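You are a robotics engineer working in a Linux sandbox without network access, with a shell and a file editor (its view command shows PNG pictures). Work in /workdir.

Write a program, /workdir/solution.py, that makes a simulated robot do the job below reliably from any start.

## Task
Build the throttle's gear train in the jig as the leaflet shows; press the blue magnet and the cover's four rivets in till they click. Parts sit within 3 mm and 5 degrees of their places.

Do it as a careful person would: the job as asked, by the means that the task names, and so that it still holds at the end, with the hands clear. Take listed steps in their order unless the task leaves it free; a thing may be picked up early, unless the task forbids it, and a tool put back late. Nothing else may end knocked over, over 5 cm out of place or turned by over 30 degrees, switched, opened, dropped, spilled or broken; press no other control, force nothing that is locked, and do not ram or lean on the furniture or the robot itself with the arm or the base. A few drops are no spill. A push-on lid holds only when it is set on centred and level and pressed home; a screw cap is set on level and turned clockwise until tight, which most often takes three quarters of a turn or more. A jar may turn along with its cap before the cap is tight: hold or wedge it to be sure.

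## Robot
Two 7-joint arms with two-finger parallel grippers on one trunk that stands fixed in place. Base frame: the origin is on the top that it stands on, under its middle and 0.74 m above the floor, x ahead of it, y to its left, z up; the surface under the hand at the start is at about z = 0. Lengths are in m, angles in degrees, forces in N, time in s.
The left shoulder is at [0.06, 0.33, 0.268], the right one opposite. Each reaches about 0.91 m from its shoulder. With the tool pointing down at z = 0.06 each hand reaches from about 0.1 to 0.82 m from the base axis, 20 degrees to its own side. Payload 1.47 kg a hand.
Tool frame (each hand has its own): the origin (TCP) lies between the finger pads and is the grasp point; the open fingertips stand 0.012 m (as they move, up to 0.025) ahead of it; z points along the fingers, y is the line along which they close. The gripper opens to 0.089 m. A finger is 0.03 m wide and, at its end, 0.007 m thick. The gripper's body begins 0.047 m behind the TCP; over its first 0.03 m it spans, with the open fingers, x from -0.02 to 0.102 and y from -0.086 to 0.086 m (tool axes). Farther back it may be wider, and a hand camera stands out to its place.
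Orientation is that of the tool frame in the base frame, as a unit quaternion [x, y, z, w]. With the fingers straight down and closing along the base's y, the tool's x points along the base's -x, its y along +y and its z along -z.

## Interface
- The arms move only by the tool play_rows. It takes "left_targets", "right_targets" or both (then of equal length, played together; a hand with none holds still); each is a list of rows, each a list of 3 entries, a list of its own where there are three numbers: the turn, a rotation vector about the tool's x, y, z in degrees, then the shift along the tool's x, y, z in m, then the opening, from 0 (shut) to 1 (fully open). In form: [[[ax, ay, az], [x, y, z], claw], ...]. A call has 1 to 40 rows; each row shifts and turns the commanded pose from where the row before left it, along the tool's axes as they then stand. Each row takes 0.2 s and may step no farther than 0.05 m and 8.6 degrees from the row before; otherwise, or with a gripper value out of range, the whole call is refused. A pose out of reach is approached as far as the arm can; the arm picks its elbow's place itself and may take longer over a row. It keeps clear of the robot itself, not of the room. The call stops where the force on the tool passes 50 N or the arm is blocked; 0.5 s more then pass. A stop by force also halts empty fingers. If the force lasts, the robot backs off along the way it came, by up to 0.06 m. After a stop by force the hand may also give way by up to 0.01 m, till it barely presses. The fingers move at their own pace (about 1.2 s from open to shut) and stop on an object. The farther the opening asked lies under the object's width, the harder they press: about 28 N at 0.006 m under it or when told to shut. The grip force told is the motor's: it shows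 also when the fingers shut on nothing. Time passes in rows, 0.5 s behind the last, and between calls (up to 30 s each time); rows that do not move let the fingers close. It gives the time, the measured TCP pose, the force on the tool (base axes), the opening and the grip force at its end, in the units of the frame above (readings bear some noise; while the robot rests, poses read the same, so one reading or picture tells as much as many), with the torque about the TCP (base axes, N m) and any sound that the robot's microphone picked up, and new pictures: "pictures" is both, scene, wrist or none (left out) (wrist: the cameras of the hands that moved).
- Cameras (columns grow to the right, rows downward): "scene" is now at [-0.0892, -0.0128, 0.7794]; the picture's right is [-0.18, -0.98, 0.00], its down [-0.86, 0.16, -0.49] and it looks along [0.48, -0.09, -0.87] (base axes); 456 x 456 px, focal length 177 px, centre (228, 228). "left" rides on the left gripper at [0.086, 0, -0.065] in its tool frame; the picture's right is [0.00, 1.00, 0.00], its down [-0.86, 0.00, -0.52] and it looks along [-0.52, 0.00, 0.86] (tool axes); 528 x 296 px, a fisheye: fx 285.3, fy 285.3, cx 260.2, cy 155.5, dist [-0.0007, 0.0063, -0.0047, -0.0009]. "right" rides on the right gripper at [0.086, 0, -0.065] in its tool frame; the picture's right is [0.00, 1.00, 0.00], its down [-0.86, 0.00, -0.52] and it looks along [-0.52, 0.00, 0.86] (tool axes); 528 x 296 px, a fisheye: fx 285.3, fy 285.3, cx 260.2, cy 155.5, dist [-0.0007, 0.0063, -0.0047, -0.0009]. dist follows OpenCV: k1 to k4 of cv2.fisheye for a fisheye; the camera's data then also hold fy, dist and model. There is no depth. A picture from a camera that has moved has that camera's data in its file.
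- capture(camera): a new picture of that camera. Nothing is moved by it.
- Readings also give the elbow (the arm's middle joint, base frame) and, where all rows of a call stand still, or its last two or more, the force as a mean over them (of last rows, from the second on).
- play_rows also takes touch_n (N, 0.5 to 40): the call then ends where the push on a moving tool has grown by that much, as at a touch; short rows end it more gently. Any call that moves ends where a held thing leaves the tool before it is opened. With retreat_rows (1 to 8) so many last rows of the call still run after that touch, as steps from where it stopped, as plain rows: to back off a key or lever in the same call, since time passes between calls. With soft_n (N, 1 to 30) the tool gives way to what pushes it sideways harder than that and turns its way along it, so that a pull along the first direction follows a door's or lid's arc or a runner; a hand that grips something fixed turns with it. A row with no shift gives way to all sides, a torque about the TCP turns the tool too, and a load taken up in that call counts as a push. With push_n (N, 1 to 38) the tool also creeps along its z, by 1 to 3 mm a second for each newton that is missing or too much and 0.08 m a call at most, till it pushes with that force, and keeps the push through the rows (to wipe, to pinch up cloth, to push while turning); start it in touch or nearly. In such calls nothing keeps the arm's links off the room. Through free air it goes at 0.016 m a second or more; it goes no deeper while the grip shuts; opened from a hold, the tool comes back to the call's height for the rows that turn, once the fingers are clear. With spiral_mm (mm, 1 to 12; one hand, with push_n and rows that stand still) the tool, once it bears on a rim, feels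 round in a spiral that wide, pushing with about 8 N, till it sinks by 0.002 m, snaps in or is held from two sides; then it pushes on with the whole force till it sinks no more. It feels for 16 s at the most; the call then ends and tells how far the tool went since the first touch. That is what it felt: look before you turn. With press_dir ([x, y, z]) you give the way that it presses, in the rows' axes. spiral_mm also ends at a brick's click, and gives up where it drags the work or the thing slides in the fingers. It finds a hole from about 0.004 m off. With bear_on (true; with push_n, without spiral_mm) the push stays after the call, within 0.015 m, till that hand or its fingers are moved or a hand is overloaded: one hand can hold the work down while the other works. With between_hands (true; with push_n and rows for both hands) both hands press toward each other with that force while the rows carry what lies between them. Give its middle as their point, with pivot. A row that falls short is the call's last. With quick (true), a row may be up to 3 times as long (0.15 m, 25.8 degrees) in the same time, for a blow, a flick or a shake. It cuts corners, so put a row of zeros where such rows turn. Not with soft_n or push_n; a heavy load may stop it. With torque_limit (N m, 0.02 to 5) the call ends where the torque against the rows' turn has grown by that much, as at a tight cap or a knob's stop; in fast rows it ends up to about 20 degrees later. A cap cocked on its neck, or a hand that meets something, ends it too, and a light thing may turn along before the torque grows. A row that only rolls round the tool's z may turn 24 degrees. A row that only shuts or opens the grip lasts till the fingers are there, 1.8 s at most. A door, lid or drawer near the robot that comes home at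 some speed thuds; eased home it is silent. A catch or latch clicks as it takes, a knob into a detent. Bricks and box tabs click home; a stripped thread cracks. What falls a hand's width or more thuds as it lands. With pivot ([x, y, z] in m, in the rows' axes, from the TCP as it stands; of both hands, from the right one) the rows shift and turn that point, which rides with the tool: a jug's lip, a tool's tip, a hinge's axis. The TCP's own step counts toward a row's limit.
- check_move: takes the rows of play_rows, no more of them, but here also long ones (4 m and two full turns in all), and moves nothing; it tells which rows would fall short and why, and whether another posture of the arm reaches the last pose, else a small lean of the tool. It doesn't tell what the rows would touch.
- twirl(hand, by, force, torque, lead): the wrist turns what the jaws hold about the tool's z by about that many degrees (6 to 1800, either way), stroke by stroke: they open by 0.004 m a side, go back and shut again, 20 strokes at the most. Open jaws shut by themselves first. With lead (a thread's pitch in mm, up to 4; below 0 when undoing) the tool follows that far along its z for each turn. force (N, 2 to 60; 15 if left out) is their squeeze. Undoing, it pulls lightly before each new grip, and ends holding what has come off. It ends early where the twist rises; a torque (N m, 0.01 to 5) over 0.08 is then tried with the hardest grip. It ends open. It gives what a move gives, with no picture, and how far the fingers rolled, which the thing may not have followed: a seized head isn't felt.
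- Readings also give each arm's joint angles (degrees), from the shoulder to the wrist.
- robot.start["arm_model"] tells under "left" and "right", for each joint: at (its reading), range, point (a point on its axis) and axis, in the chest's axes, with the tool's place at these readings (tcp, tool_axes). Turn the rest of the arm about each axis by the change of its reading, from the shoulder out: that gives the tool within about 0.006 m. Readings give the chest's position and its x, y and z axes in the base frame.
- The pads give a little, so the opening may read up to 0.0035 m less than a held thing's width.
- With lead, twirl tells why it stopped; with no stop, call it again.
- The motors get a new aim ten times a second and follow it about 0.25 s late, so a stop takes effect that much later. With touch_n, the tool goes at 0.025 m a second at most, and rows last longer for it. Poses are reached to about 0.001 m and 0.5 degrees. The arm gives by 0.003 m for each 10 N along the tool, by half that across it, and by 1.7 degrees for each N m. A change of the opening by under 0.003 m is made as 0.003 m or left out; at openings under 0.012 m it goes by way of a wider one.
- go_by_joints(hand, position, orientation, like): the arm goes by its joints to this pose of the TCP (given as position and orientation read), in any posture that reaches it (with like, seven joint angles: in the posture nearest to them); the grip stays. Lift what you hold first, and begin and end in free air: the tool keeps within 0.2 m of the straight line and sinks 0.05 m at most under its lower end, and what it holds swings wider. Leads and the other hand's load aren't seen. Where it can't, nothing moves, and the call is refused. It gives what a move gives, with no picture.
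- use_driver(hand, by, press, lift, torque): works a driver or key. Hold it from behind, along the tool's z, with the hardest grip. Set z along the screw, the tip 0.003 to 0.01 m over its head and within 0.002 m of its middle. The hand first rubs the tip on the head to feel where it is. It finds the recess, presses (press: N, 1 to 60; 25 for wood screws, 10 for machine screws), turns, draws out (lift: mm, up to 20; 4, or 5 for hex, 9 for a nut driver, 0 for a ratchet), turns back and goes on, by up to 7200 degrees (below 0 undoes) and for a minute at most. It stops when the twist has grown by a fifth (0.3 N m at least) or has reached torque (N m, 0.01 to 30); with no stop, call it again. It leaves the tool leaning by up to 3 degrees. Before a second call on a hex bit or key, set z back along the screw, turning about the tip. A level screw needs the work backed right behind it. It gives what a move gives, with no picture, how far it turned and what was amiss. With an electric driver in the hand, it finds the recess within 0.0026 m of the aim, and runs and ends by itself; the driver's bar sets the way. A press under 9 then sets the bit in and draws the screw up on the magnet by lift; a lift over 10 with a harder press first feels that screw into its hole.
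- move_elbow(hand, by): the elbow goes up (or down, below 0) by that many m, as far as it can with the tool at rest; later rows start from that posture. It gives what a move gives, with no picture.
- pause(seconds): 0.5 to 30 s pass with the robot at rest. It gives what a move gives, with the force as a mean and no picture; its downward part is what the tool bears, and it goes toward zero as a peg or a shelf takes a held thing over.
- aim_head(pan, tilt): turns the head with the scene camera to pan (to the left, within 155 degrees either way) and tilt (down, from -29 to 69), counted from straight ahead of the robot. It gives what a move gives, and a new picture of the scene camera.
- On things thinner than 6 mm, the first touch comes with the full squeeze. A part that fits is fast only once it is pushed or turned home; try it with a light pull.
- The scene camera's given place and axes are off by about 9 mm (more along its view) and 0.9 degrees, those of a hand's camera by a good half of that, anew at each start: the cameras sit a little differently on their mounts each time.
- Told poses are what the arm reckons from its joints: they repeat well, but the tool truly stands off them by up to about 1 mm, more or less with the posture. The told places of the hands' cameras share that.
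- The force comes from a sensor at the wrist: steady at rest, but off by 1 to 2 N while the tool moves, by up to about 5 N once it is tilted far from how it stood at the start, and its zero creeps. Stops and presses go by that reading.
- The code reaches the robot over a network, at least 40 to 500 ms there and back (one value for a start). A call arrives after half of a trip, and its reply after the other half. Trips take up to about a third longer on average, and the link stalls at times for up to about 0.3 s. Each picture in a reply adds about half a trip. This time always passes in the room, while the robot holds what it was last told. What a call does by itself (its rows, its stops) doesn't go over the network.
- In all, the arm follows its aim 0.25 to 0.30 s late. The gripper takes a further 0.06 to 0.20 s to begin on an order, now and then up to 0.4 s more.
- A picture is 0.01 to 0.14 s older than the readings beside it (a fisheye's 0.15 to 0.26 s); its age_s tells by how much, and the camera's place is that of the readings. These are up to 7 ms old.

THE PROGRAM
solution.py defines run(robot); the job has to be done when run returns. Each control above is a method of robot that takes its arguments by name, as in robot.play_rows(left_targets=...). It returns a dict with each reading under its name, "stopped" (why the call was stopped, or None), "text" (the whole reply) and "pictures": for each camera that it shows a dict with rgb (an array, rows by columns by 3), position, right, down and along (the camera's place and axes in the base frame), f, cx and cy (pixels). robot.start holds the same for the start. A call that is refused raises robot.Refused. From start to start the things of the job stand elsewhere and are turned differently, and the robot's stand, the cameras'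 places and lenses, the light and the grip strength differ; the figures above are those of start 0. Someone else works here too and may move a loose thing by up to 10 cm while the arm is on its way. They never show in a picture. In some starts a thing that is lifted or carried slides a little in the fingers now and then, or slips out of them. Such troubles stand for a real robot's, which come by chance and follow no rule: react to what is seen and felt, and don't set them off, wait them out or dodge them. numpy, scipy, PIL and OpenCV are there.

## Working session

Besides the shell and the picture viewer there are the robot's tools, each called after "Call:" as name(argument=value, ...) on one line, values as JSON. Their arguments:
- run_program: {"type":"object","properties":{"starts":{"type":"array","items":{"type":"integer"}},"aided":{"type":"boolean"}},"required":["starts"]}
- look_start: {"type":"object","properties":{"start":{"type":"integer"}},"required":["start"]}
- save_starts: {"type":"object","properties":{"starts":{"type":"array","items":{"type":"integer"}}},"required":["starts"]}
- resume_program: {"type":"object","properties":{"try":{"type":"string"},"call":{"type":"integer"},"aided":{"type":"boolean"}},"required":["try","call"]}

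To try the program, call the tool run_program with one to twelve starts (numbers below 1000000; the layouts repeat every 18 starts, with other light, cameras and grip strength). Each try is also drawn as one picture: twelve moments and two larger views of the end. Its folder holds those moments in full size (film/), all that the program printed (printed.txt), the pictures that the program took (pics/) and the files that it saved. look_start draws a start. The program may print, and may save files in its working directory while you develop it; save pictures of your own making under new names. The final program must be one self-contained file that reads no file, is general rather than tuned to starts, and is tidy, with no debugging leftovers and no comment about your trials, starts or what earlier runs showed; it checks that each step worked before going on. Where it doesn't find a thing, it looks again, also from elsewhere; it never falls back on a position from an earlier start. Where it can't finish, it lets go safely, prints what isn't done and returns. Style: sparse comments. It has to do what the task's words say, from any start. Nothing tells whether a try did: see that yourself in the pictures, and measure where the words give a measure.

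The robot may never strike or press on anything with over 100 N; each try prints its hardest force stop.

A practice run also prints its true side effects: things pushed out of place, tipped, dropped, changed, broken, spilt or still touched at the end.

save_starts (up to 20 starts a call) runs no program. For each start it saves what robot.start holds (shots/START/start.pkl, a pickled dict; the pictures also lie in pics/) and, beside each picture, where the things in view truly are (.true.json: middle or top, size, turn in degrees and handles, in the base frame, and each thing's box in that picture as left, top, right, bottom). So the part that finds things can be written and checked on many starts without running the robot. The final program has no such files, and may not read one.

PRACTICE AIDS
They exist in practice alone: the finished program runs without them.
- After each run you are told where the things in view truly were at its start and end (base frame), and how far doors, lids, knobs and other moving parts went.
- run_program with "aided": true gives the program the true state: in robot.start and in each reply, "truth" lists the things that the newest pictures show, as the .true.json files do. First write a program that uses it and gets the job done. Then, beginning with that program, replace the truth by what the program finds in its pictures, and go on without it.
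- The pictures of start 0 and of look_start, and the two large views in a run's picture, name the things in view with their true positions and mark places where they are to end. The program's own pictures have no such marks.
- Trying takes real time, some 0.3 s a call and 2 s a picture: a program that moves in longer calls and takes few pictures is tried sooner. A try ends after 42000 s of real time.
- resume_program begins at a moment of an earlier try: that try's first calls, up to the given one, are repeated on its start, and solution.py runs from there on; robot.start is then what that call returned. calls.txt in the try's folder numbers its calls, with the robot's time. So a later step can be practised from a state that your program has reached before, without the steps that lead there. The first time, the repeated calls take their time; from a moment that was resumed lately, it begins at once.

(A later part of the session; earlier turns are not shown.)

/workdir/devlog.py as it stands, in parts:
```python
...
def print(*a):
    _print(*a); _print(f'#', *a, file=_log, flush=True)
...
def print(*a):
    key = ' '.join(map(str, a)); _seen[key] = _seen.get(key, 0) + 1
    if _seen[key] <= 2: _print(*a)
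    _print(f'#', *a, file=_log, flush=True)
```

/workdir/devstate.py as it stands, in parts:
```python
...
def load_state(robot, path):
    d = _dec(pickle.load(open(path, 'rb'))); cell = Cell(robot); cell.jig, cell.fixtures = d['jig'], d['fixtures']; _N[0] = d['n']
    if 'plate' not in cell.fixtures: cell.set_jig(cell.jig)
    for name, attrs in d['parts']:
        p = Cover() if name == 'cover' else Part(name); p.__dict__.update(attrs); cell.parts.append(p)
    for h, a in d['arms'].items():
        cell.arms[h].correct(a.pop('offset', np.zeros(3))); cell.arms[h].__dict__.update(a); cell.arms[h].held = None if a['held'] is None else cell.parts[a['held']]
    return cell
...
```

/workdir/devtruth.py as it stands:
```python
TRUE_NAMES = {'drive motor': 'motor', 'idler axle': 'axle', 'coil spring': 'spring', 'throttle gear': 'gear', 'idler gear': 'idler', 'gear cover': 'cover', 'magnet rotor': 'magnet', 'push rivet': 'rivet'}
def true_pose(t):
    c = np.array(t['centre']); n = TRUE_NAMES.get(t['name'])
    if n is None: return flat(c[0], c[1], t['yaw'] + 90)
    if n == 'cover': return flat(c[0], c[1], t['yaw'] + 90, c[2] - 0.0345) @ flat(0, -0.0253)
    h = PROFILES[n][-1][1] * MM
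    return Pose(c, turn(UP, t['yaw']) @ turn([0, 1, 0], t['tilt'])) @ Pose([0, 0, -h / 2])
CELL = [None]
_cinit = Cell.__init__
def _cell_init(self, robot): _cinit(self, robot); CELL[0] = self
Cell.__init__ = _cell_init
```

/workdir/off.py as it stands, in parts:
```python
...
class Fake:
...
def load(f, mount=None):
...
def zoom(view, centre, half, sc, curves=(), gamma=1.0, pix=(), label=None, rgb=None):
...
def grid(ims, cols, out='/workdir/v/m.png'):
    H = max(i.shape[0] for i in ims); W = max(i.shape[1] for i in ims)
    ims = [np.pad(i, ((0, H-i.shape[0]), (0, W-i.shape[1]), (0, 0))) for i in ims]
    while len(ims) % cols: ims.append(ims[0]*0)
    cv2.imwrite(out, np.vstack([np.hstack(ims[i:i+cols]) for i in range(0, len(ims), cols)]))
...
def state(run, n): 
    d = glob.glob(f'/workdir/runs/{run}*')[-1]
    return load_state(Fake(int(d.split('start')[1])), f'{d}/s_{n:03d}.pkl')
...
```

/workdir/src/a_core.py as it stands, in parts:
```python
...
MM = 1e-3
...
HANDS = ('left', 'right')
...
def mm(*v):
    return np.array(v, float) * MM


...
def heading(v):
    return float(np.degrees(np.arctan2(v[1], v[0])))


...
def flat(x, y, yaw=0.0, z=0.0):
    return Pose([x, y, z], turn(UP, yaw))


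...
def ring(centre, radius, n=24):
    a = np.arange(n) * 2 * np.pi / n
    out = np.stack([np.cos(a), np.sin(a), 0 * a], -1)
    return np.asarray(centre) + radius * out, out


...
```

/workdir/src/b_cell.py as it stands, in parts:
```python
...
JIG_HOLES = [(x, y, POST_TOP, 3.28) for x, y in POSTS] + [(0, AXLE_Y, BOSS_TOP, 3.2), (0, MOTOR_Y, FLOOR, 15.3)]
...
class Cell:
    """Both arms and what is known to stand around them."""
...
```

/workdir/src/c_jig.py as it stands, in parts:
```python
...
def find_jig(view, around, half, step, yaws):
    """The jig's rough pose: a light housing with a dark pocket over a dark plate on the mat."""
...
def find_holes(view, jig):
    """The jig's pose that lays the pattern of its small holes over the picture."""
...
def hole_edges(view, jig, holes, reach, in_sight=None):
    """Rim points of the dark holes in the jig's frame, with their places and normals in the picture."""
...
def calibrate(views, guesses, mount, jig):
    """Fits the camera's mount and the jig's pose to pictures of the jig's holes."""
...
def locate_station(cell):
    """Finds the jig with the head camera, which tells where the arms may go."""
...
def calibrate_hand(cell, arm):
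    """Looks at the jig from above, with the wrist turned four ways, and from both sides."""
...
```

```bash
cd /workdir && cat src/c_jig.py; cat t65.py
```

```text
# ---------------------------------------------------------------- finding the jig

def patch(prisms, z, step, without=(), grow=0.0):
    """Points at height z (mm) over the prisms' footprint."""
    def under(solids):
        level = [(Pose(frame.p * [1, 1, 0], frame.R), size) for frame, size in solids]
        return distance(level, points, reach=0.1)

    points = plane_grid(Pose(), 0.16, 0.16, step * MM).reshape(-1, 3)
    keep = under(prisms) < grow * MM
    if without:
        keep &= under(without) > 0
    return points[keep] + UP * z * MM


def match(terms, around, half, step, yaws, rises=(0.0,)):
    """Slides and turns a pattern over the bench; a term is ([(view, image)], level points, weight)."""
    reach = int(max(np.linalg.norm(points[:, :2], axis=1).max() for _, points, _ in terms) / step) + 2
    n = np.ceil(np.broadcast_to(half, 2) / step).astype(int)
    best = (-np.inf, None)
    for rise in rises:
        levels = [plane_grid(around.moved(UP * (points[0, 2] + rise)), *(n + reach) * step, step)
                  for _, points, _ in terms]
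        maps = [sum(view.sample(image, level) for view, image in term[0]) for term, level in zip(terms, levels)]
        for yaw in yaws:
            score = 0
            for image, (_, points, weight) in zip(maps, terms):
                cells = np.rint((points @ turn(UP, yaw).T)[:, :2] / step).astype(int) + reach
                kernel = np.zeros((2 * reach + 1,) * 2, np.float32)
                np.add.at(kernel, tuple(cells.T), weight / len(points))
                score = score + cv2.matchTemplate(image, kernel, cv2.TM_CCORR)
            at = np.array(np.unravel_index(score.argmax(), score.shape))
            if score.max() > best[0]:
                best = (float(score.max()), around @ flat(*(at - n) * step, yaw, rise))
    return best


def bench_maps(view, around):
    """How much each pixel looks like the blue mat, and how much lighter than the mat it is."""
    points = plane_grid(around, 0.25, 0.4, 0.01)
    seen = view.inside(view.project(points))
    r, _, b = view.rgb.astype(np.float32).transpose(2, 0, 1)
    blueness = (b - r) / (b + r + 10)
    blue, light = (view.sample(image, points)[seen] for image in (blueness, view.light))
    mat = blue >= np.percentile(blue, 50)
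    return (np.clip(blueness / np.median(blue[mat]) * 2.5 - 0.7, 0, 1).astype(np.float32),
            np.clip((view.light - np.median(light[mat])) / 0.4, -1, 1).astype(np.float32))


def find_jig(view, around, half, step, yaws):
    """The jig's rough pose: a light housing with a dark pocket over a dark plate on the mat."""
    blue, light = bench_maps(view, around)
    eye = around.inv() @ view.eye
    pocket = [prism(0, MOTOR_Y, 0, 1, r=13)]
    housing = patch(egg(0, 1, 34, 25), FLOOR + 3, step / MM, [prism(0, MOTOR_Y, 0, 1, r=17)])
    plate = patch([prism(0, 28, 0, 1, 62, 82)], 11.5, step / MM)
    mat = patch([prism(0, 28, 0, 1, 82, 102)], 0, step / MM, [prism(0, 28, 0, 1, 68, 88)])
    plate, mat = (points[~hidden(JIG + PLATE, eye, points)] for points in (plate, mat))
    terms = [(blue, mat, 1), (blue, housing, -0.5), (blue, plate, -0.5), (light, housing, 0.6),
             (light, plate, -0.3), (light, patch(pocket, FLOOR, step / MM), -0.3)]
    return match([([(view, image)], points, weight) for image, points, weight in terms], around, half, step, yaws)


def find_holes(view, jig):
    """The jig's pose that lays the pattern of its small holes over the picture."""
    terms = []
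    for z in (POST_TOP, BOSS_TOP):
        centres = [mm(x, y, z) for x, y, top, _ in JIG_HOLES if top == z]
        for radii, weight in (((0.7, 2), -1), ((4.2, 5.2), 1)):
            points = np.vstack([ring(c, r * MM, 12)[0] for c in centres for r in radii])
            terms.append(([(view, view.light)], points, weight * len(centres) / 5))
    return match(terms, jig, 0.022, 0.7 * MM, np.arange(-3, 3.1, 1), np.arange(-15, 16, 5) * MM)


def hole_edges(view, jig, holes, reach, in_sight=None):
    """Rim points of the dark holes in the jig's frame, with their places and normals in the picture."""
    rings = [ring(mm(x, y, z), r * MM, 24 if r < 8 else 48) for x, y, z, r in holes]
    points, outward = (np.vstack(v) for v in zip(*rings))
    uv, normal = view.normals(jig @ points, np.cross(UP, outward) @ jig.R.T, outward @ jig.R.T)
    uv, strength = view.edges(view.grey, uv, normal, reach)
    keep = strength > 0.06 * ndi.map_coordinates(view.grey, (uv + 2 * normal).T[::-1], order=1) + 2
    if in_sight:
        keep &= in_sight(jig @ (points + UP * MM))
    return points[keep], uv[keep], normal[keep]


def calibrate(views, guesses, mount, jig):
    """Fits the camera's mount and the jig's pose to pictures of the jig's holes."""
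    def unpack(x):
        return jig @ flat(x[0], x[1], np.degrees(x[2])), [x[3:9] + e for e in x[9:].reshape(-1, 6)]

    def residuals(x):
        pose, errors = unpack(x)
        out = [((view.project(pose @ points, e) - uv) * normal).sum(1) * 0.6
               for view, e, (points, uv, normal) in zip(views, errors, seen)]
        return np.concatenate(out + [x[3:6] / 0.02, x[6:9] / 0.03, x[9:] / 0.0005])

    x = np.r_[np.zeros(3), mount, np.zeros(6 * len(views))]
    for reach in (2.5, 1.5):
        seen = [hole_edges(view, guess, JIG_HOLES, reach) for view, guess in zip(views, guesses)]
        fit = least_squares(residuals, x, loss='soft_l1', f_scale=0.3, x_scale=1e-3, max_nfev=40)
        x = fit.x
        pose, errors = unpack(x)
        mount[:] = x[3:9]
        guesses = [view.pose() @ view.pose(e).inv() @ pose for view, e in zip(views, errors)]
    return pose, guesses, float(np.median(np.abs(fit.fun))) / 0.6


def locate_station(cell):
    """Finds the jig with the head camera, which tells where the arms may go."""
    picture = cell.readings['pictures'].get('scene')
    for pan, tilt in ((0, 62), (-20, 58), (20, 58), (0, 50), (0, 68), (None, None)):
        if picture is not None:
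            view = View(picture, np.zeros(6))
            _, rough = find_jig(view, flat(0.35, 0), (0.27, 0.45), 0.005, range(-80, 81, 6))
            score, jig = find_jig(view, rough, 0.03, 0.003, range(-12, 13, 2))
            if score > 1.45:
                cell.set_jig(jig)
                cell.unseen = placed(jig, UNSEEN)
                return
        if pan is None:
            raise Trouble('the jig was not found')
        for arm in cell.arms.values():
            aside = arm.chain.shoulder + [0.27, 0, 0.1]
            arm.line(Pose(aside, arm.pose.R))
        picture = cell.arms['left'].call('aim_head', pan=pan, tilt=tilt)['pictures']['scene']


def feel_level(cell, arm):
    """Touches one of the jig's posts; gives how much higher the fingertips stand than the arm tells."""
    tools = [Pose(cell.jig @ mm(x, y, POST_TOP + 4) + UP * tip_reach(0), tool_axes(yaw))
             for x, y in POSTS for yaw in range(0, 360, 30)]
    found = stations(cell, None, tools, np.zeros(len(tools)), 0.0, [0.0], 0.04, [arm])
    if not found:
        return 0.0
    tool = found[0].tool
    arm.grip(0)
    cell.travel(arm, found[0].posture)
    arm.settle(tool.moved(UP * 0.01))
    touched = arm.line(tool.moved(-UP * 0.011), 0.0015, touch_n=4)['stopped']
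    rise = (tool.p - arm.pose.p)[2] - 3.4 * MM
    arm.line(tool.moved(UP * HOVER), 0.01)
    arm.grip(FULL_OPEN)
    note('level', arm.hand, round(rise / MM, 1), bool(touched))
    return rise if touched and abs(rise) < 5 * MM else 0.0


def calibrate_hand(cell, arm):
    """Looks at the jig from above, with the wrist turned four ways, and from both sides."""
    arm.mount[:] = 0
    earlier = [view.eye for view in cell.views if view.mount is arm.mount]
    view = cell.look_at(cell.jig @ mm(0, 31, 90), 0.26, (0, 20) if earlier else (0,), [arm], earlier[-3:])
    _, jig = find_jig(view, cell.jig, 0.05, 0.002, range(-10, 11, 2))
    score, guess = find_holes(view, jig)
    if score < 0.35:
        raise Trouble("the jig's holes were not found")
    views, guesses = [view], [guess]
    jig, guesses, _ = calibrate(views, guesses, arm.mount, jig)
    plans = cell.ranked(arm, [Pose(jig @ mm(0, 31, 170), tool_axes(yaw)) for yaw in range(0, 360, 45)], np.zeros(8))
    if not plans:
        raise Trouble('the jig is out of reach')
    stops = [np.r_[plans[0][2][:6], last] for last in np.array([135, 45, -45, -135]) * np.copysign(1, arm.joints[6])]
    aside = [arm.chain.pose(stops[2]) @ Pose(mm(0, y, -20)) for y in (-120, 120)]
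    q, strain = arm.chain.solve(aside, stops[2:3] * 2, 16)
    for q in stops + list(q[np.isfinite(strain)]):
        try:
            cell.travel(arm, q)
        except Trouble:
            continue
        view = cell.look(arm)
        score, guess = find_holes(view, jig)
        if score > 0.35:
            views.append(view)
            guesses.append(guess)
    jig, guesses, miss = calibrate(views, guesses, arm.mount, jig)
    if len(views) < 4 or miss > 0.6:
        raise Trouble('the hand camera could not be calibrated')
    cell.set_jig(jig)
    shift = UP * feel_level(cell, arm)
    arm.correct(shift)
    for view in views:
        view.told, view.tool = view.told.moved(shift), view.tool.moved(shift)
    cell.jig = arm.jig = calibrate(views, [guess.moved(shift) for guess in guesses], arm.mount, jig)[0]
from off import *
run=sys.argv[1]; hand=sys.argv[2]
s0=sorted(glob.glob(f'runs/{run}/s_*.pkl'))[0]; cell=state(run,int(s0[-7:-4]))
mount=np.zeros(6)
views=[load(f,mount) for f in sorted(glob.glob(f'runs/{run}/v_*calibrate_hand.pkl'))]; views=[v for v in views if v.hand==hand]
true=cell.arms['right' if hand=='left' else 'left'].jig
_,jig=find_jig(views[0],true,0.05,0.002,range(-10,11,2)); print('rough',np.round((jig.p-true.p)/MM,1),heading(jig.R[:,0]))
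ims=[];gs=[]
for k,v in enumerate(views):
    score,guess=find_holes(v,jig); gs.append(guess)
    print(v.name,round(score,2),np.round((guess.p-true.p)/MM,1),round(heading(guess.R[:,0]),1),len(hole_edges(v,guess,JIG_HOLES,2.5)[0]))
    ims.append(zoom(v,true@mm(0,31,90),110 if k else 70,1.6 if k else 2.5,curves=[guess@ring(mm(x,y,z),r*MM,16)[0] for x,y,z,r in JIG_HOLES],label=v.name))
    if k==0:
        jig,g,miss=calibrate([v],[guess],mount,jig); gs=g; print('first',np.round(mount[:3]/MM,1),np.round(np.degrees(mount[3:]),1),np.round((jig.p-true.p)/MM,1),miss)
jig,g,miss=calibrate(views,gs,mount,jig); print('all',np.round(mount[:3]/MM,1),np.round(np.degrees(mount[3:]),1),np.round((jig.p-true.p)/MM,1),miss)
grid(ims,4)
```

```bash
cd /workdir && cat off.py; ls runs/047_start1075 | head -50; grep -n -i "calib\|mount\|level" runs/047_start1075/log.txt | head -30; sed -n 1,60p src/i_job.py
```

```text
# offline helpers: load the program's code and saved views
import pickle, glob, sys, numpy as np, cv2
exec(compile(''.join(open(f).read() + '\n' for f in sorted(glob.glob('/workdir/src/*.py'))), 'prog', 'exec'))
np.set_printoptions(precision=2, suppress=True, linewidth=160)
class Fake:
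    class Refused(Exception): pass
    def __init__(s, n): s.start = pickle.load(open(f'/workdir/shots/{n % 18}/start.pkl', 'rb'))
def set_joints(arm, q):
    arm.readings[f'{arm.hand}_joint angles'] = list(q); p = arm.chain.pose(np.array(q, float))
    arm.readings[f'{arm.hand}_position'] = p.p; arm.readings[f'{arm.hand}_orientation'] = Rot.from_matrix(p.R).as_quat(); arm.aim = p
def load(f, mount=None):
    d = pickle.load(open(f, 'rb'))
    if 'told' in d:
        R = d['told'][1]
        pic = dict(rgb=d['rgb'], f=d['focal'][0], fy=d['focal'][1], cx=d['centre'][0], cy=d['centre'][1], dist=d['dist'], position=d['told'][0], right=R[:, 0], down=R[:, 1], along=R[:, 2])
        v = View(pic, d['mount'] if mount is None else mount, Pose(*d['tool']), d['width']); v.truth = d.get('truth'); v.hand = d['hand']
    else:
        v = View(d, np.zeros(6) if mount is None else mount); v.tool = v.told @ CAMERA.inv(); v.width = FULL_OPEN
    v.name = f.split('/')[-1][:-4]
    return v
def zoom(view, centre, half, sc, curves=(), gamma=1.0, pix=(), label=None, rgb=None):
    u, v = view.project(np.array(centre))
    M = np.array([[-1/sc, 0, u+half], [0, -1/sc, v+half]]); n = int(2*half*sc)
    im = cv2.warpAffine(view.rgb if rgb is None else rgb, M, (n, n), flags=cv2.INTER_CUBIC | cv2.WARP_INVERSE_MAP)
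    im = (255*(im/255.)**gamma).astype(np.uint8)[..., ::-1].copy()
    for uvs, col in [(view.project(P), (0, 255, 0)) for P in curves] + [(p, (255, 0, 255)) for p in pix]:
        for a in np.stack([(u+half-uvs[:, 0])*sc, (v+half-uvs[:, 1])*sc], -1): cv2.circle(im, (int(a[0]*16), int(a[1]*16)), 13, col, -1, cv2.LINE_AA, 4)
    if label: cv2.putText(im, label, (3, 14), 0, 0.45, (0, 255, 255), 1)
    return im
def grid(ims, cols, out='/workdir/v/m.png'):
    H = max(i.shape[0] for i in ims); W = max(i.shape[1] for i in ims)
    ims = [np.pad(i, ((0, H-i.shape[0]), (0, W-i.shape[1]), (0, 0))) for i in ims]
    while len(ims) % cols: ims.append(ims[0]*0)
    cv2.imwrite(out, np.vstack([np.hstack(ims[i:i+cols]) for i in range(0, len(ims), cols)]))
exec(open('/workdir/devtruth.py').read())
def dataset(run, pat='*'):
    cal = pickle.load(open(f'/workdir/runs/{run}/cal.pkl', 'rb'))
    views = []
    for f in sorted(glob.glob(f'/workdir/runs/{run}/v_{pat}.pkl')):
        v = load(f); v.mount = cal['mount'][v.hand]; views.append(v)
    return cal, views
RUNS = [f'011_start{n}' for n in (108, 112, 118, 119, 121, 122)]
def make(n): return Cover() if n == 'cover' else Part(n)
def true_cell(run, cal, truth=None):
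    cell = Cell(Fake(int(run.split('start')[1]))); cell.jig = Pose(*cal['jig']['right'])
    cell.set_jig(cell.jig); cell.fixtures['racks'] = placed(cell.jig, HOLDER + RACK)
    for t in truth or cal['truth']:
        if t['name'] in TRUE_NAMES:
            p = make(TRUE_NAMES[t['name']]); p.pose = true_pose(t); p.c = np.array(t['centre']); p.t = t; cell.parts.append(p)
        else: cell.fixtures['leaflet'] = placed(true_pose(t), LEAFLET); cell.leaflet = true_pose(t)
    return cell
_N = [0]
exec(open('/workdir/devstate.py').read())
def state(run, n): 
    d = glob.glob(f'/workdir/runs/{run}*')[-1]
    return load_state(Fake(int(d.split('start')[1])), f'{d}/s_{n:03d}.pkl')
def vw(run, n): return load(glob.glob(f'/workdir/runs/{run}*/v_{n:03d}_*.pkl')[-1])
def note(*a): print(*a)
def layout(n):
    """a cell with the true first poses of layout n"""
    if n == 6: d = '/workdir/runs/024_start0'
    ds = [d for d in sorted(glob.glob('/workdir/runs/0*_start*')) if int(d.split('start')[1]) % 18 == n and glob.glob(d + '/s_0[0-7]*.pkl') and glob.glob(d + '/v_*survey.pkl')]
    d = ds[-1]; f = sorted(glob.glob(d + '/s_*.pkl'))[0]
    cell = load_state(Fake(n), f); T = []
    for g in sorted(glob.glob(d + '/v_*.pkl')):
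        if int(g.split('/v_')[1][:3]) > int(f[-7:-4]): break
        for t in pickle.load(open(g, 'rb'))['truth'] or []:
            if t['name'] in TRUE_NAMES and not any(u['name'] == t['name'] and norm(np.array(u['centre']) - t['centre']) < 0.008 for u in T): T.append(t)
    for p in cell.parts:
        p.surveyed = p.pose
        ts = [t for t in T if TRUE_NAMES[t['name']] == p.name]
        if p.name == 'axle' or not ts: continue
        t = min(ts, key=lambda t: norm(np.array(t['centre']) - p.pose @ p.middle)) if p.pose is not None else ts[0]
        T.remove(t); p.pose = true_pose(t); p.t = t
        if 5 < t['tilt'] < 175 and p.surveyed is not None: p.pose = p.surveyed.moved(t['centre'] - p.surveyed @ p.middle)
        if p.name == 'rivet' and abs(t['tilt'] - 90) < 2 or t['tilt'] < 2: p.pose = p.pose.moved(-UP * p.lowest(p.pose) * (abs(p.lowest(p.pose)) < 0.002))
        if p.profile: p.pose = levelled(p.pose)
    for arm in cell.arms.values(): set_joints(arm, cell.parking(arm))
    cell.run = d
    return cell
def plan_view(cell, mark=(), sc=0.55):
    """top view, x up"""
    im = np.full((int(800*sc), int(1300*sc), 3), 255, np.uint8)
    def px(P): return np.stack([(0.65 - P[:, 1]) * 1e3 * sc, (0.7 - P[:, 0]) * 1e3 * sc], -1).astype(np.int32)
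    around = np.round(ring((0, 0, 0), 1, 16)[1], 9)
    def draw(prisms, col):
        for frame, size in prisms:
            rim = np.sign(around) * size[:3] + around * size[3]
            cv2.polylines(im, [cv2.convexHull(px(frame @ np.vstack([rim + UP * size[2], rim - UP * size[2]])))], True, col, 1, cv2.LINE_AA)
    for k, v in cell.fixtures.items():
        if k != 'sign': draw(v, (150, 150, 150))
    draw(MAST + cell.bases(21), (0, 0, 0))
    for p in cell.parts:
        if p.pose is not None: draw(p.prisms(), dict(rivet=(0, 0, 255), gear=(0, 140, 255), magnet=(255, 0, 0), spring=(0, 200, 200), motor=(0, 160, 0)).get(p.name, (90, 60, 90)))
    return im
def why(cell, part):
    for g in grips(part, part.pose):
        tools = [part.pose @ flat(0, 0, s) @ g.tool for s in g.spins]
        rooms = np.array([cell.hand_room([t.moved(UP * r) for t in tools], wider(g.width, 2.5), [part]) for r in (0, 0.012, 0.028, 0.045)]) * 1e3
        out = []
        for j in np.argsort(-rooms.min(0))[:3]:
            if rooms[:, j].min() > -3:
                o = []
                for arm in cell.arms.values():
                    q, c = arm.chain.postures([tools[j]]); ok = np.isfinite(c[0])
                    o.append(f'{arm.hand[0]}:' + (f'{c[0].min():.1f}/{cell.arm_room(arm, q[0][ok]).max() * 1e3:.0f}' if ok.any() else '-'))
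                out.append(f'{g.spins[j]} {np.round(rooms[:, j]).astype(int)} ' + ' '.join(o))
        if out: print('  ', g.name, round(g.cost, 1), ' | '.join(out))
def nearest(cell, x, y): return min(cell.parts, key=lambda p: norm((cell.jig.inv() @ (p.pose @ p.middle))[:2] - mm(x, y)))
calls.txt
film
film.png
log.txt
pics
printed.txt
s_060.pkl
s_089.pkl
s_119.pkl
s_148.pkl
s_166.pkl
s_189.pkl
s_222.pkl
s_232.pkl
s_244.pkl
s_249.pkl
s_267.pkl
s_271.pkl
s_285.pkl
s_317.pkl
s_343.pkl
s_367.pkl
s_387.pkl
s_409.pkl
s_443.pkl
s_455.pkl
s_477.pkl
solution.py
v_003_calibrate_hand.pkl
v_005_calibrate_hand.pkl
v_007_calibrate_hand.pkl
v_009_calibrate_hand.pkl
v_011_calibrate_hand.pkl
v_013_calibrate_hand.pkl
v_015_calibrate_hand.pkl
v_027_calibrate_hand.pkl
v_029_calibrate_hand.pkl
v_031_calibrate_hand.pkl
v_033_calibrate_hand.pkl
v_035_calibrate_hand.pkl
v_037_calibrate_hand.pkl
v_039_calibrate_hand.pkl
v_047_survey.pkl
v_049_survey.pkl
v_051_survey.pkl
v_053_survey.pkl
v_055_survey.pkl
v_057_survey.pkl
v_060_seek.pkl
v_062_inspect.pkl
3:3 t6.0 c1 r10 l look<look<look_at<calibrate_hand   p [375.5, 90.2, 249.2] F [-0.1, -0.4, -0.2] w 88.8 g None  taken
4:4 t9.1 c2 r15 l swing_to<follow<travel<calibrate_hand   p [357.9, 24.7, 170.2] F [0.3, 0.2, 0.3] w 88.8 g 0.0 J[  43   -4    3  131    0   53 -136] 
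5:5 t9.1 c2 r16 l look<look<calibrate_hand<prepare   p [357.9, 24.7, 170.2] F [0.3, 0.2, 0.3] w 88.8 g None  taken
6:6 t13.4 c3 r22 l swing_to<follow<travel<calibrate_hand   p [357.6, 24.8, 170.0] F [0.2, 0.2, -0.1] w 88.8 g 0.0 J[ 38  -4   7 132   0  53 -45] 
7:7 t13.4 c3 r25 l look<look<calibrate_hand<prepare   p [357.6, 24.8, 170.0] F [0.2, 0.2, -0.1] w 88.8 g None  taken
8:8 t17.4 c4 r30 l swing_to<follow<travel<calibrate_hand   p [358.1, 25.0, 169.9] F [0.4, 0.2, -0.1] w 88.8 g 0.0 J[ 44  -4   1 132   0  52  45] 
9:9 t17.4 c4 r31 l look<look<calibrate_hand<prepare   p [358.1, 25.0, 169.9] F [0.4, 0.2, -0.1] w 88.8 g None  taken
10:10 t21.5 c5 r37 l swing_to<follow<travel<calibrate_hand   p [357.8, 25.1, 170.5] F [0.0, 0.1, 0.0] w 88.8 g 0.1 J[ 40  -4   6 132   0  53 134] 
11:11 t21.5 c5 r39 l look<look<calibrate_hand<prepare   p [357.8, 25.1, 170.5] F [0.0, 0.1, 0.0] w 88.8 g None  taken
12:12 t25.7 c6 r45 l swing_to<follow<travel<calibrate_hand   p [359.1, 145.2, 189.6] F [0.0, 0.4, 0.2] w 88.8 g 0.1 J[ 31 -20   0 144   0  56  31] 
13:13 t25.7 c6 r47 l look<look<calibrate_hand<prepare   p [359.1, 145.2, 189.6] F [0.0, 0.4, 0.2] w 88.8 g None  taken
14:14 t29.4 c7 r52 l swing_to<follow<travel<calibrate_hand   p [355.9, -94.3, 189.7] F [0.3, 0.0, 0.0] w 88.8 g 0.0 J[ 53  11   2 110   0  59  55] 
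15:15 t29.4 c7 r54 l look<look<calibrate_hand<prepare   p [355.9, -94.3, 189.7] F [0.3, 0.0, 0.0] w 88.8 g None  taken
16:16 t34.6 c9 r62 l grip<feel_level<calibrate_hand<prepare 1  p [355.8, -95.5, 189.6] F [0.3, 0.1, -0.1] w 0.0 g 22.6  
17:17 t36.7 c9 r65 l swing_to<follow<travel<feel_level   p [404.1, 46.7, 167.3] F [-0.1, 0.0, -0.1] w 0.0 g 23.0 J[ 43   0  -4 128   0  52  40] 
18:18 t38.7 c9 r68 l line<settle<feel_level<calibrate_hand 2  p [404.8, 47.6, 137.1] F [0.2, 0.3, 0.0] w 0.0 g 23.0  
19:19 t39.6 c9 r69 l line<settle<feel_level<calibrate_hand 1  p [403.6, 47.5, 137.1] F [0.1, 0.3, 0.2] w 0.0 g 23.0  
20:20 t42.8 c9 r74 l line<feel_level<calibrate_hand<prepare 15 {'touch_n': 4} p [403.6, 47.4, 124.1] F [0.2, -0.4, 0.4] w 0.0 g 22.5  stopped in row 12 (left hand): TOUCH
21:21 t44.6 c9 r76 l line<feel_level<calibrate_hand<prepare 5  p [404.4, 47.7, 172.7] F [0.2, 0.1, -0.1] w 0.0 g 22.4  
22:22 t46.8 c9 r79 l grip<feel_level<calibrate_hand<prepare 1  p [404.5, 47.4, 172.3] F [0.1, 0.4, 0.0] w 88.8 g 0.0  
23:# level left -0.1 True
28:27 t56.5 c10 r94 r look<look<look_at<calibrate_hand   p [359.1, -15.8, 250.2] F [0.1, 0.2, 0.1] w 88.8 g None  taken
29:28 t60.1 c11 r100 r swing_to<follow<travel<calibrate_hand   p [355.1, 27.9, 169.9] F [-0.1, 0.1, -0.1] w 88.8 g 0.2 J[  44    3    7  124    0   54 -135] 
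30:29 t60.1 c11 r102 r look<look<calibrate_hand<prepare   p [355.1, 27.9, 169.9] F [-0.1, 0.1, -0.1] w 88.8 g None  taken
31:30 t64.1 c12 r107 r swing_to<follow<travel<calibrate_hand   p [355.4, 27.5, 169.7] F [0.0, -0.1, 0.0] w 88.8 g 0.0 J[ 45   3   6 124   0  54 -44] 
32:31 t64.1 c12 r108 r look<look<calibrate_hand<prepare   p [355.4, 27.5, 169.7] F [0.0, -0.1, 0.0] w 88.8 g None  taken
33:32 t68.2 c13 r114 r swing_to<follow<travel<calibrate_hand   p [355.1, 27.7, 169.4] F [0.0, 0.0, -0.1] w 88.8 g 0.1 J[ 45   3   5 124   0  54  45] 
34:33 t68.2 c13 r116 r look<look<calibrate_hand<prepare   p [355.1, 27.7, 169.4] F [0.0, 0.0, -0.1] w 88.8 g None  taken
35:34 t72.1 c14 r121 r swing_to<follow<travel<calibrate_hand   p [355.5, 27.2, 170.2] F [-0.1, 0.0, 0.0] w 88.8 g 0.0 J[ 46   3   4 124   0  54 135] 
36:35 t72.1 c14 r123 r look<look<calibrate_hand<prepare   p [355.5, 27.2, 170.2] F [-0.1, 0.0, 0.0] w 88.8 g None  taken
# ---------------------------------------------------------------- the job

ORDER = ['motor', 'axle', 'spring', 'gear', 'magnet', 'idler', 'cover'] + 4 * ['rivet']
WIDE = ('idler', 'gear', 'cover')


def spun(part, pose):
    return [(pose @ flat(0, 0, spin), 0) for spin in (SPINS if part.profile else [0])]


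def or_higher(targets):
    """Adds the choice of letting go a little above each target."""
    return targets + [(pose.moved(UP * 0.009), cost + 3) for pose, cost in targets]


def lying_over(cell, part):
    """The loose parts that would be swept along if this one were lifted."""
    sweep = np.vstack([part.pose @ (f * part.outline()) + UP * z for f in (1, 0.7) for z in (0.004, 0.01, 0.02)])
    return [other for other in cell.parts if other is not part and not other.fitted and other.pose is not None
            and (other.pose @ other.middle)[2] > (part.pose @ part.middle)[2] + 2 * MM
            and distance(other.prisms(), sweep).min() < 0]


def covered(cell, part):
    middle = part.pose @ part.middle
    return any(hidden(other.prisms(), middle + UP, middle[None])[0] for other in lying_over(cell, part))


def plan_relay(cell, part, bar):
    """A move to a free spot of the bench from where the part is easier to fit than the bar: (plan, targets)."""
    for tilt in LAYS[part.name]:
        places = free_places(cell, part, tilt)
        for _ in range(3):
            onward = places and plan_move(cell, part, places, *seats(cell, part, cell.jig), most=5.9)
            if not onward or onward.cost > bar:
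                break
            targets = or_higher(spun(part, onward.source))
            plan = plan_move(cell, part, [(part.pose, 0)], targets, HOVER)
            if plan:
                return plan, targets
            places = [place for place in places if norm((place[0].p - onward.source.p)[:2]) > 0.04]
        targets = or_higher([(pose @ flat(0, 0, spin), cost) for pose, cost in free_places(cell, part, tilt)
                             for spin in (0, 180)])
        plan = np.isinf(bar) and targets and plan_move(cell, part, [(part.pose, 0)], targets, HOVER)
        if plan:
            return plan, targets


def lay_anew(cell, part, bar=np.inf):
    found = plan_relay(cell, part, bar)
    if found:
        plan, targets = found
        note('relay', part.name, plan.pick.arm.hand, plan.grip.name, round(plan.cost, 1), len(targets), np.round(targets[0][0].p, 2), round(angle(targets[0][0].axis, UP)))
        take(cell, part, plan)
        lay(cell, plan.pick.arm, targets)
        part.relaid += 1
    return bool(found)


def uncover(cell, part):
```

Call:
save_starts(starts=[1072,1073,1074,1075,1076,1077])

```text
shots/1072: start.pkl, pics/000_scene.true.json, pics/000_right.true.json, pics/000_left.true.json
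shots/1073: start.pkl, pics/000_scene.true.json, pics/000_right.true.json, pics/000_left.true.json
shots/1074: start.pkl, pics/000_scene.true.json, pics/000_right.true.json, pics/000_left.true.json
shots/1075: start.pkl, pics/000_scene.true.json, pics/000_right.true.json, pics/000_left.true.json
shots/1076: start.pkl, pics/000_scene.true.json, pics/000_right.true.json, pics/000_left.true.json
shots/1077: start.pkl, pics/000_scene.true.json, pics/000_right.true.json, pics/000_left.true.json
```

```bash
cd /workdir && sed -n 60,189p src/i_job.py; ls runs/047_start1075/pics | head -8; ls shots | tr '\n' ' '
```

```text
def uncover(cell, part):
    """Moves one of the wide parts under which a missing part may lie."""
    wide = [other for other in cell.parts if other.name in WIDE and other.pose is not None
            and not other.fitted and not other.relaid]
    near = part.last_seen
    for other in sorted(wide, key=lambda other: WIDE.index(other.name) if near is None else norm(other.pose.p - near)):
        inspect(cell, other)
        spot = other.pose @ other.middle
        if lay_anew(cell, other):
            part.lose(spot)
            return True
    return False


def fetch(cell, part):
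    """Takes the part in a grip that suits its seat, or does a step toward that; gives the arm that holds it."""
    if part.missing and part.sought and uncover(cell, part):
        return None
    if part.missing or not covered(cell, part):
        inspect(cell, part)
    blockers = lying_over(cell, part)
    if not blockers:
        plan = plan_move(cell, part, [(part.pose, 0)], *seats(cell, part, cell.jig), most=5.9)
        cost = plan.cost if plan else np.inf
        if cost > 8.5 + 3 * part.relaid and lay_anew(cell, part, cost - 2.5):
            return None
        if plan:
            note('plan', plan.pick.arm.hand, plan.grip.name, round(plan.cost, 1), np.round(plan.grip.tool.p / MM, 1), round(plan.pick.opening / MM), np.round(plan.pick.way, 1))
            take(cell, part, plan)
            return plan.pick.arm
        if roll_clear(cell, part):
            return None
        blockers = [other for other in cell.parts if other is not part and not other.fitted and not other.missing
                    and distance(other.prisms(), part.pose @ part.outline()).min() < 0.045]
    for other in blockers:
        inspect(cell, other)
        if lay_anew(cell, other):
            return None
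    raise Trouble(f'no grip was found for the {part.name}')


def recover(cell, wanted=None):
    """Brings the hands clear after a trouble, and gives up a part that has left the fingers."""
    for arm in cell.arms.values():
        arm.aim, part = arm.pose, arm.held
        if part and not holds(arm):
            arm.held, last = None, arm.pose @ part.grasp
            part.lose(last @ part.middle)
            for seat, _ in seats(cell, part, arm.jig)[0] if part is wanted else ():
                if norm((seat.p - last.p)[:2]) < 6 * MM:
                    set_in(arm, part, arm.jig, arm.jig.inv() @ seat)
            arm.grip(min(FULL_OPEN, arm.width + 0.012))
        if part or not cell.parked(arm) and cell.hand_room([arm.pose], arm.width)[0] < 0.02:
            lift(cell, arm, straight=arm.held is not None)


def empty_hands(cell):
    """Puts what is held down on a free spot, as near to a handy tilt as the grip allows."""
    for arm in cell.arms.values():
        part = arm.held
        if part:
            turns = [tool_axes(yaw, pitch) @ part.grasp.R for yaw in range(0, 360, 45) for pitch in range(-75, 76, 15)]
            costs = [min(5 * k + abs(angle(R[:, 2], UP) - tilt) / 2 for k, tilt in enumerate(LAYS[part.name]))
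                     for R in turns]
            lay(cell, arm, or_higher([(on_spot(part, R, spot), cost + more) for spot, cost in free_spots(cell, part, 4)
                                      for R, more in zip(turns, costs)]))


def fit_part(cell, name):
    part, troubled = cell.part(name), False
    for _ in range(20):
        try:
            if troubled:
                recover(cell, part)
                empty_hands(cell)
            troubled = False
            save_state(cell, name)
            if not part.fitted:
                arm = fetch(cell, part)
                if arm:
                    insert(cell, arm)
            if part.fitted:
                return press(cell, part)
        except Trouble as trouble:
            print(f'{name}: {trouble}')
            troubled = True
    raise Trouble(f'the {name} could not be fitted')


def prepare(cell):
    locate_station(cell)
    for arm in cell.arms.values():
        for left in (2, 1, 0):
            try:
                calibrate_hand(cell, arm)
                break
            except Trouble as trouble:
                print(f'{arm.hand} hand: {trouble}')
                if not left:
                    raise
                recover(cell)
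    left, right = (arm.jig for arm in cell.arms.values())
    cell.set_jig(flat(*(left.p + right.p)[:2] / 2, heading(left.R[:, 0] + right.R[:, 0])))
    survey(cell)


def withdraw(cell):
    """Puts down what is still held and takes both hands out of the way."""
    steps = [recover, empty_hands] + [lambda cell, arm=arm: cell.park(arm) for arm in cell.arms.values()]
    for arm in cell.arms.values():
        arm.knocks = 0
    for step in 2 * steps if cell.jig else ():
        try:
            step(cell)
        except (Trouble, Halt) as trouble:
            print('withdrawing:', trouble)


def run(robot):
    cell, to_do = Cell(robot), list(ORDER)
    try:
        prepare(cell)
        while to_do:
            fit_part(cell, to_do[0])
            to_do.pop(0)
        print('The gear train is built; the magnet and all four rivets clicked.')
    except (Trouble, Halt) as trouble:
        print(f'Stopped, as {trouble}. Not fitted: {", ".join(to_do)}.')
    finally:
        withdraw(cell)
000_left.json
000_left.png
000_right.json
000_right.png
000_scene.json
000_scene.png
004_left.json
004_left.png
0 1 10 1000 1001 1002 1003 1004 1005 1006 1007 1008 1009 1010 1011 1012 1013 1014 1015 1016 1017 1018 1019 1020 1021 1022 1023 1024 1025 1026 1027 1028 1029 1030 1031 1032 1033 1034 1035 1036 1037 1038 1039 1040 1041 1042 1043 1044 1045 1046 1047 1048 1049 1050 1051 1052 1053 1054 1055 1056 1057 1058 1059 1072 1073 1074 1075 1076 1077 11 12 13 14 15 16 17 2 3 4 5 6 7 8 9 
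```

```bash
cd /workdir && cat > t66.py <<'E'
from off import *
run=sys.argv[1]; hand=sys.argv[2]; n=int(run.split('start')[1])
class F(Fake):
    def __init__(s): s.start=pickle.load(open(f'shots/{n}/start.pkl','rb'))
cell=Cell(F()); locate_station(cell); scene=cell.jig
s0=sorted(glob.glob(f'runs/{run}/s_*.pkl'))[0]; c2=state(run,int(s0[-7:-4]))
true=c2.arms['right' if hand=='left' else 'left'].jig
def show(t,p): print(t,np.round((p.p-true.p)/MM,1),round(heading(p.R[:,0])-heading(true.R[:,0]),1))
show('scene',scene)
mount=np.zeros(6)
views=[load(f,mount) for f in sorted(glob.glob(f'runs/{run}/v_*calibrate_hand.pkl'))]; views=[v for v in views if v.hand==hand]
sc,jig=find_jig(views[0],scene,0.05,0.002,range(-10,11,2)); show(f'rough {sc:.2f}',jig)
ims=[];gs=[]
for k,v in enumerate(views):
    score,guess=find_holes(v,jig); gs.append(guess)
    show(f'{v.name} {score:.2f} {len(hole_edges(v,guess,JIG_HOLES,2.5)[0])}',guess)
    ims.append(zoom(v,true@mm(0,31,90),110 if k else 70,1.6 if k else 2.5,curves=[guess@ring(mm(x,y,z),r*MM,16)[0] for x,y,z,r in JIG_HOLES],label=v.name))
    if k==0:
        jig,g,miss=calibrate([v],[guess],mount,jig); gs=g; print('first',np.round(mount[:3]/MM,1),np.round(np.degrees(mount[3:]),1),miss); show('jig',jig)
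jig,g,miss=calibrate(views,gs,mount,jig); print('all',np.round(mount[:3]/MM,1),np.round(np.degrees(mount[3:]),1),miss); show('jig',jig)
grid(ims,4)
E
python3 t66.py 047_start1075 left
```

```text
scene [-0.8 28.6  0. ] 4.0
rough 1.50 [1.  2.6 0. ] -6.0
v_003_calibrate_hand 0.47 70 [ -6.5  -2.2 -10. ] -8.0
first [ 0.   0.  -7.7] [-0.  -0.1 -0. ] 0.22664463316540273
jig [-5.7 -2.1  0. ] -8.3
v_005_calibrate_hand 0.40 46 [ -4.7 -10.1  15. ] -8.3
v_007_calibrate_hand 0.54 54 [-5.9  6.4 15. ] -10.3
v_009_calibrate_hand 0.62 55 [-8.5 -6.7  5. ] -9.3
v_011_calibrate_hand 0.56 53 [-19.8  -7.2   0. ] -10.3
v_013_calibrate_hand 0.52 74 [-11.8 -10.4  -5. ] -10.3
v_015_calibrate_hand 0.46 68 [ 6.5 13.8 15. ] -8.3
all [-4.9 -6.3 -2.2] [-0.6  1.9 -1.9] 0.38421064741199956
jig [-4.4 -5.6  0. ] -6.4
```

View /workdir/v/m.png

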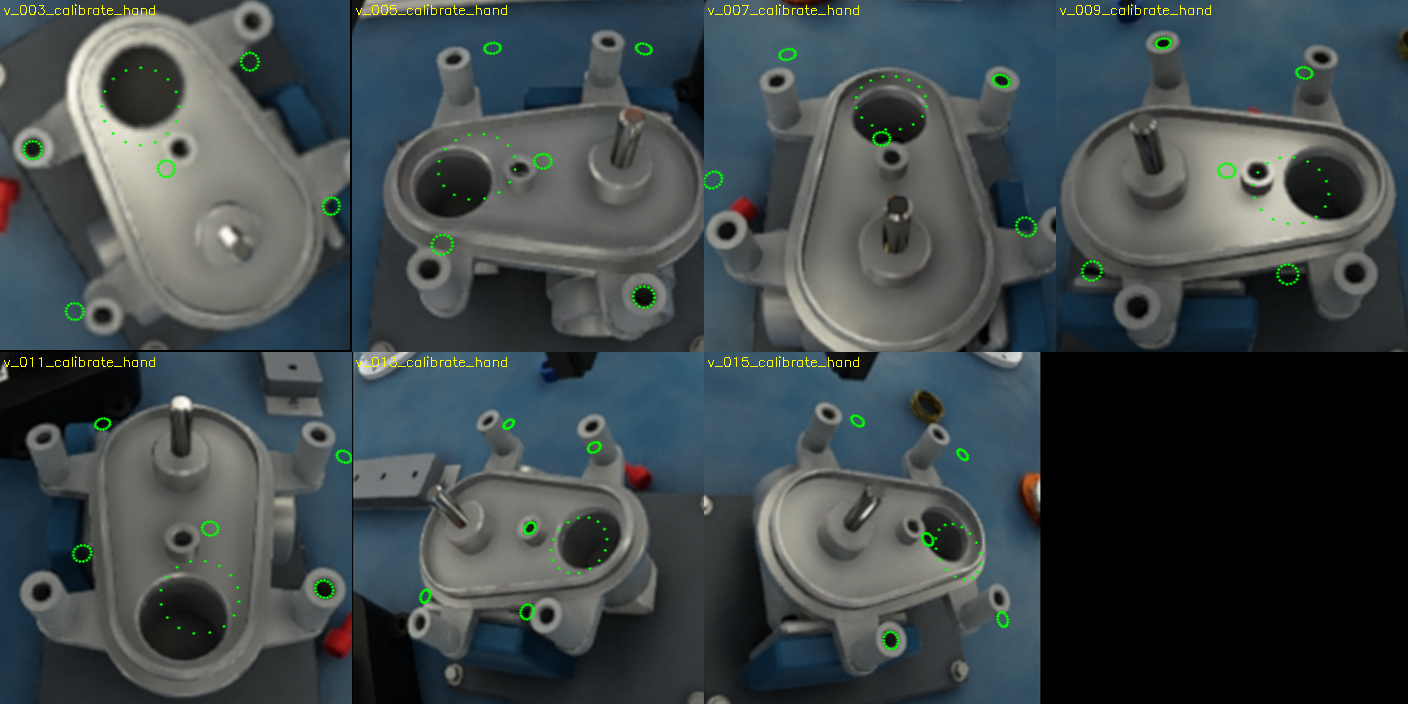

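```bash
cd /workdir && cat > t67.py <<'E'
from off import *
import time, os
from multiprocessing import Pool
def one(d):
    out=[]
    ss=sorted(glob.glob(d+'/s_*.pkl'))
    if not ss: return out
    try: c2=load_state(Fake(int(d.split('start')[1])), ss[0])
    except Exception as e: return out
    for hand in HANDS:
        true=c2.arms['right' if '1075' in d else hand].jig
        if true is None: continue
        mount=np.zeros(6)
        views=[load(f,mount) for f in sorted(glob.glob(d+'/v_*calibrate_hand.pkl'))]; views=[v for v in views if v.hand==hand]
        if len(views)<4: continue
        sc,jig=find_jig(views[0],true@flat(0.01,-0.02,3),0.05,0.002,range(-14,15,2))
        r=dict(d=d,hand=hand,rough=sc,rp=(jig.p-true.p)/MM,ry=heading(jig.R[:,0])-heading(true.R[:,0]))
        s0,g=find_holes(views[0],true)
        r['wrong']=max(find_holes(views[0],true@flat(0,0,y))[0] for y in (-9,9))
        r['g0']=(g.p-true.p)/MM; r['gy']=heading(g.R[:,0])-heading(true.R[:,0])
        j,gs,_=calibrate(views[:1],[g],mount,true); sc=[s0]
        for v in views[1:]:
            s,g=find_holes(v,j); sc.append(s); gs.append(g)
        r['off']=np.array([(g.p-j.p)/MM for g in gs]); r['offy']=[heading(g.R[:,0])-heading(j.R[:,0]) for g in gs]
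        j,gs,miss=calibrate(views,gs,mount,j)
        r.update(sc=sc,miss=miss,mount=np.r_[mount[:3]/MM,np.degrees(mount[3:])],n=[len(hole_edges(v,g,JIG_HOLES,1.5)[0]) for v,g in zip(views,gs)],jig=(j.p-true.p)/MM,
                 sc2=[find_holes(v,j)[0] for v in views[:0]])
        out.append(r)
    return out
if __name__=='__main__':
    ds=sorted(d for d in glob.glob('runs/0*_start*') if glob.glob(d+'/v_*calibrate_hand.pkl'))
    seen={}
    for d in ds: seen[d.split('start')[1]]=d
    ds=list(seen.values()); print(len(ds))
    with Pool(2) as p: R=sum(p.map(one,ds),[])
    pickle.dump(R,open('/tmp/cal.pkl','wb'))
E
time timeout 570 python3 t67.py; ls -d runs/0* | wc -l
```

```text
83
131
real	9m30.009s
user	0m0.687s
sys	0m0.084s
```

```bash
cd /workdir && pkill -f t67.py; export OMP_NUM_THREADS=1 OPENBLAS_NUM_THREADS=1; time python3 -c "
import t67
r=t67.one('runs/047_start1075')
for x in r: print({k:(v.round(1) if hasattr(v,'round') else v) for k,v in x.items()})
"
```

```text
{'d': 'runs/047_start1075', 'hand': 'left', 'rough': 1.517490267753601, 'rp': array([4.7, 3.8, 0. ]), 'ry': -2.999999999996999, 'wrong': 0.4673502445220947, 'g0': array([ 5.6,  2.8, 10. ]), 'gy': 0.0, 'off': array([[ -0. ,  -0. ,   0. ],
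       [ -0.7,  -5.6,   0. ],
       [ -2.1,   3.5,   0. ],
       [-11.9,   0.7,   0. ],
       [ -9.1,  -7.7,   0. ],
       [-11.9,   0. ,   0. ],
       [ -9.1,  -0.7,   5. ]]), 'offy': [-4.217885762880513e-11, 0.0, 0.0, 0.0, 0.0, 0.0, 0.0], 'sc': [1.3497445583343506, 1.2421154975891113, 1.4292678833007812, 1.5287196636199951, 1.2972208261489868, 1.3587002754211426, 1.2614631652832031], 'miss': 0.2964902586351823, 'mount': array([ 2.3, -5.1, 10. , -0.2,  0.2, -0. ]), 'n': [168, 168, 165, 166, 168, 164, 165], 'jig': array([0.7, 1. , 0. ]), 'sc2': []}
{'d': 'runs/047_start1075', 'hand': 'right', 'rough': 1.7774407863616943, 'rp': array([-7.2,  3.1,  0. ]), 'ry': -2.999999999996999, 'wrong': 0.695842444896698, 'g0': array([-4.9,  2.1,  0. ]), 'gy': 0.0, 'off': array([[-0. ,  0. ,  0. ],
       [ 3.5, -3.5,  0. ],
       [ 0.7, -0. ,  0. ],
       [ 3.5,  3.5,  0. ],
       [ 7. , -0.1,  0. ],
       [ 2.1,  2.1,  0. ],
       [ 4.9,  2.1,  0. ]]), 'offy': [-3.109446033988661e-11, 0.0, 0.0, 0.0, 0.0, 0.0, 0.0], 'sc': [1.8060418367385864, 1.4269182682037354, 1.6178030967712402, 1.7018405199050903, 1.4715416431427002, 1.4067802429199219, 1.4120326042175293], 'miss': 0.21553998162089386, 'mount': array([ 3.4,  1.1,  1.3, -0.1,  0.2, -0.6]), 'n': [168, 167, 168, 158, 168, 165, 168], 'jig': array([ 0., -0.,  0.]), 'sc2': []}
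real	0m16.480s
user	0m16.122s
sys	0m0.328s
```

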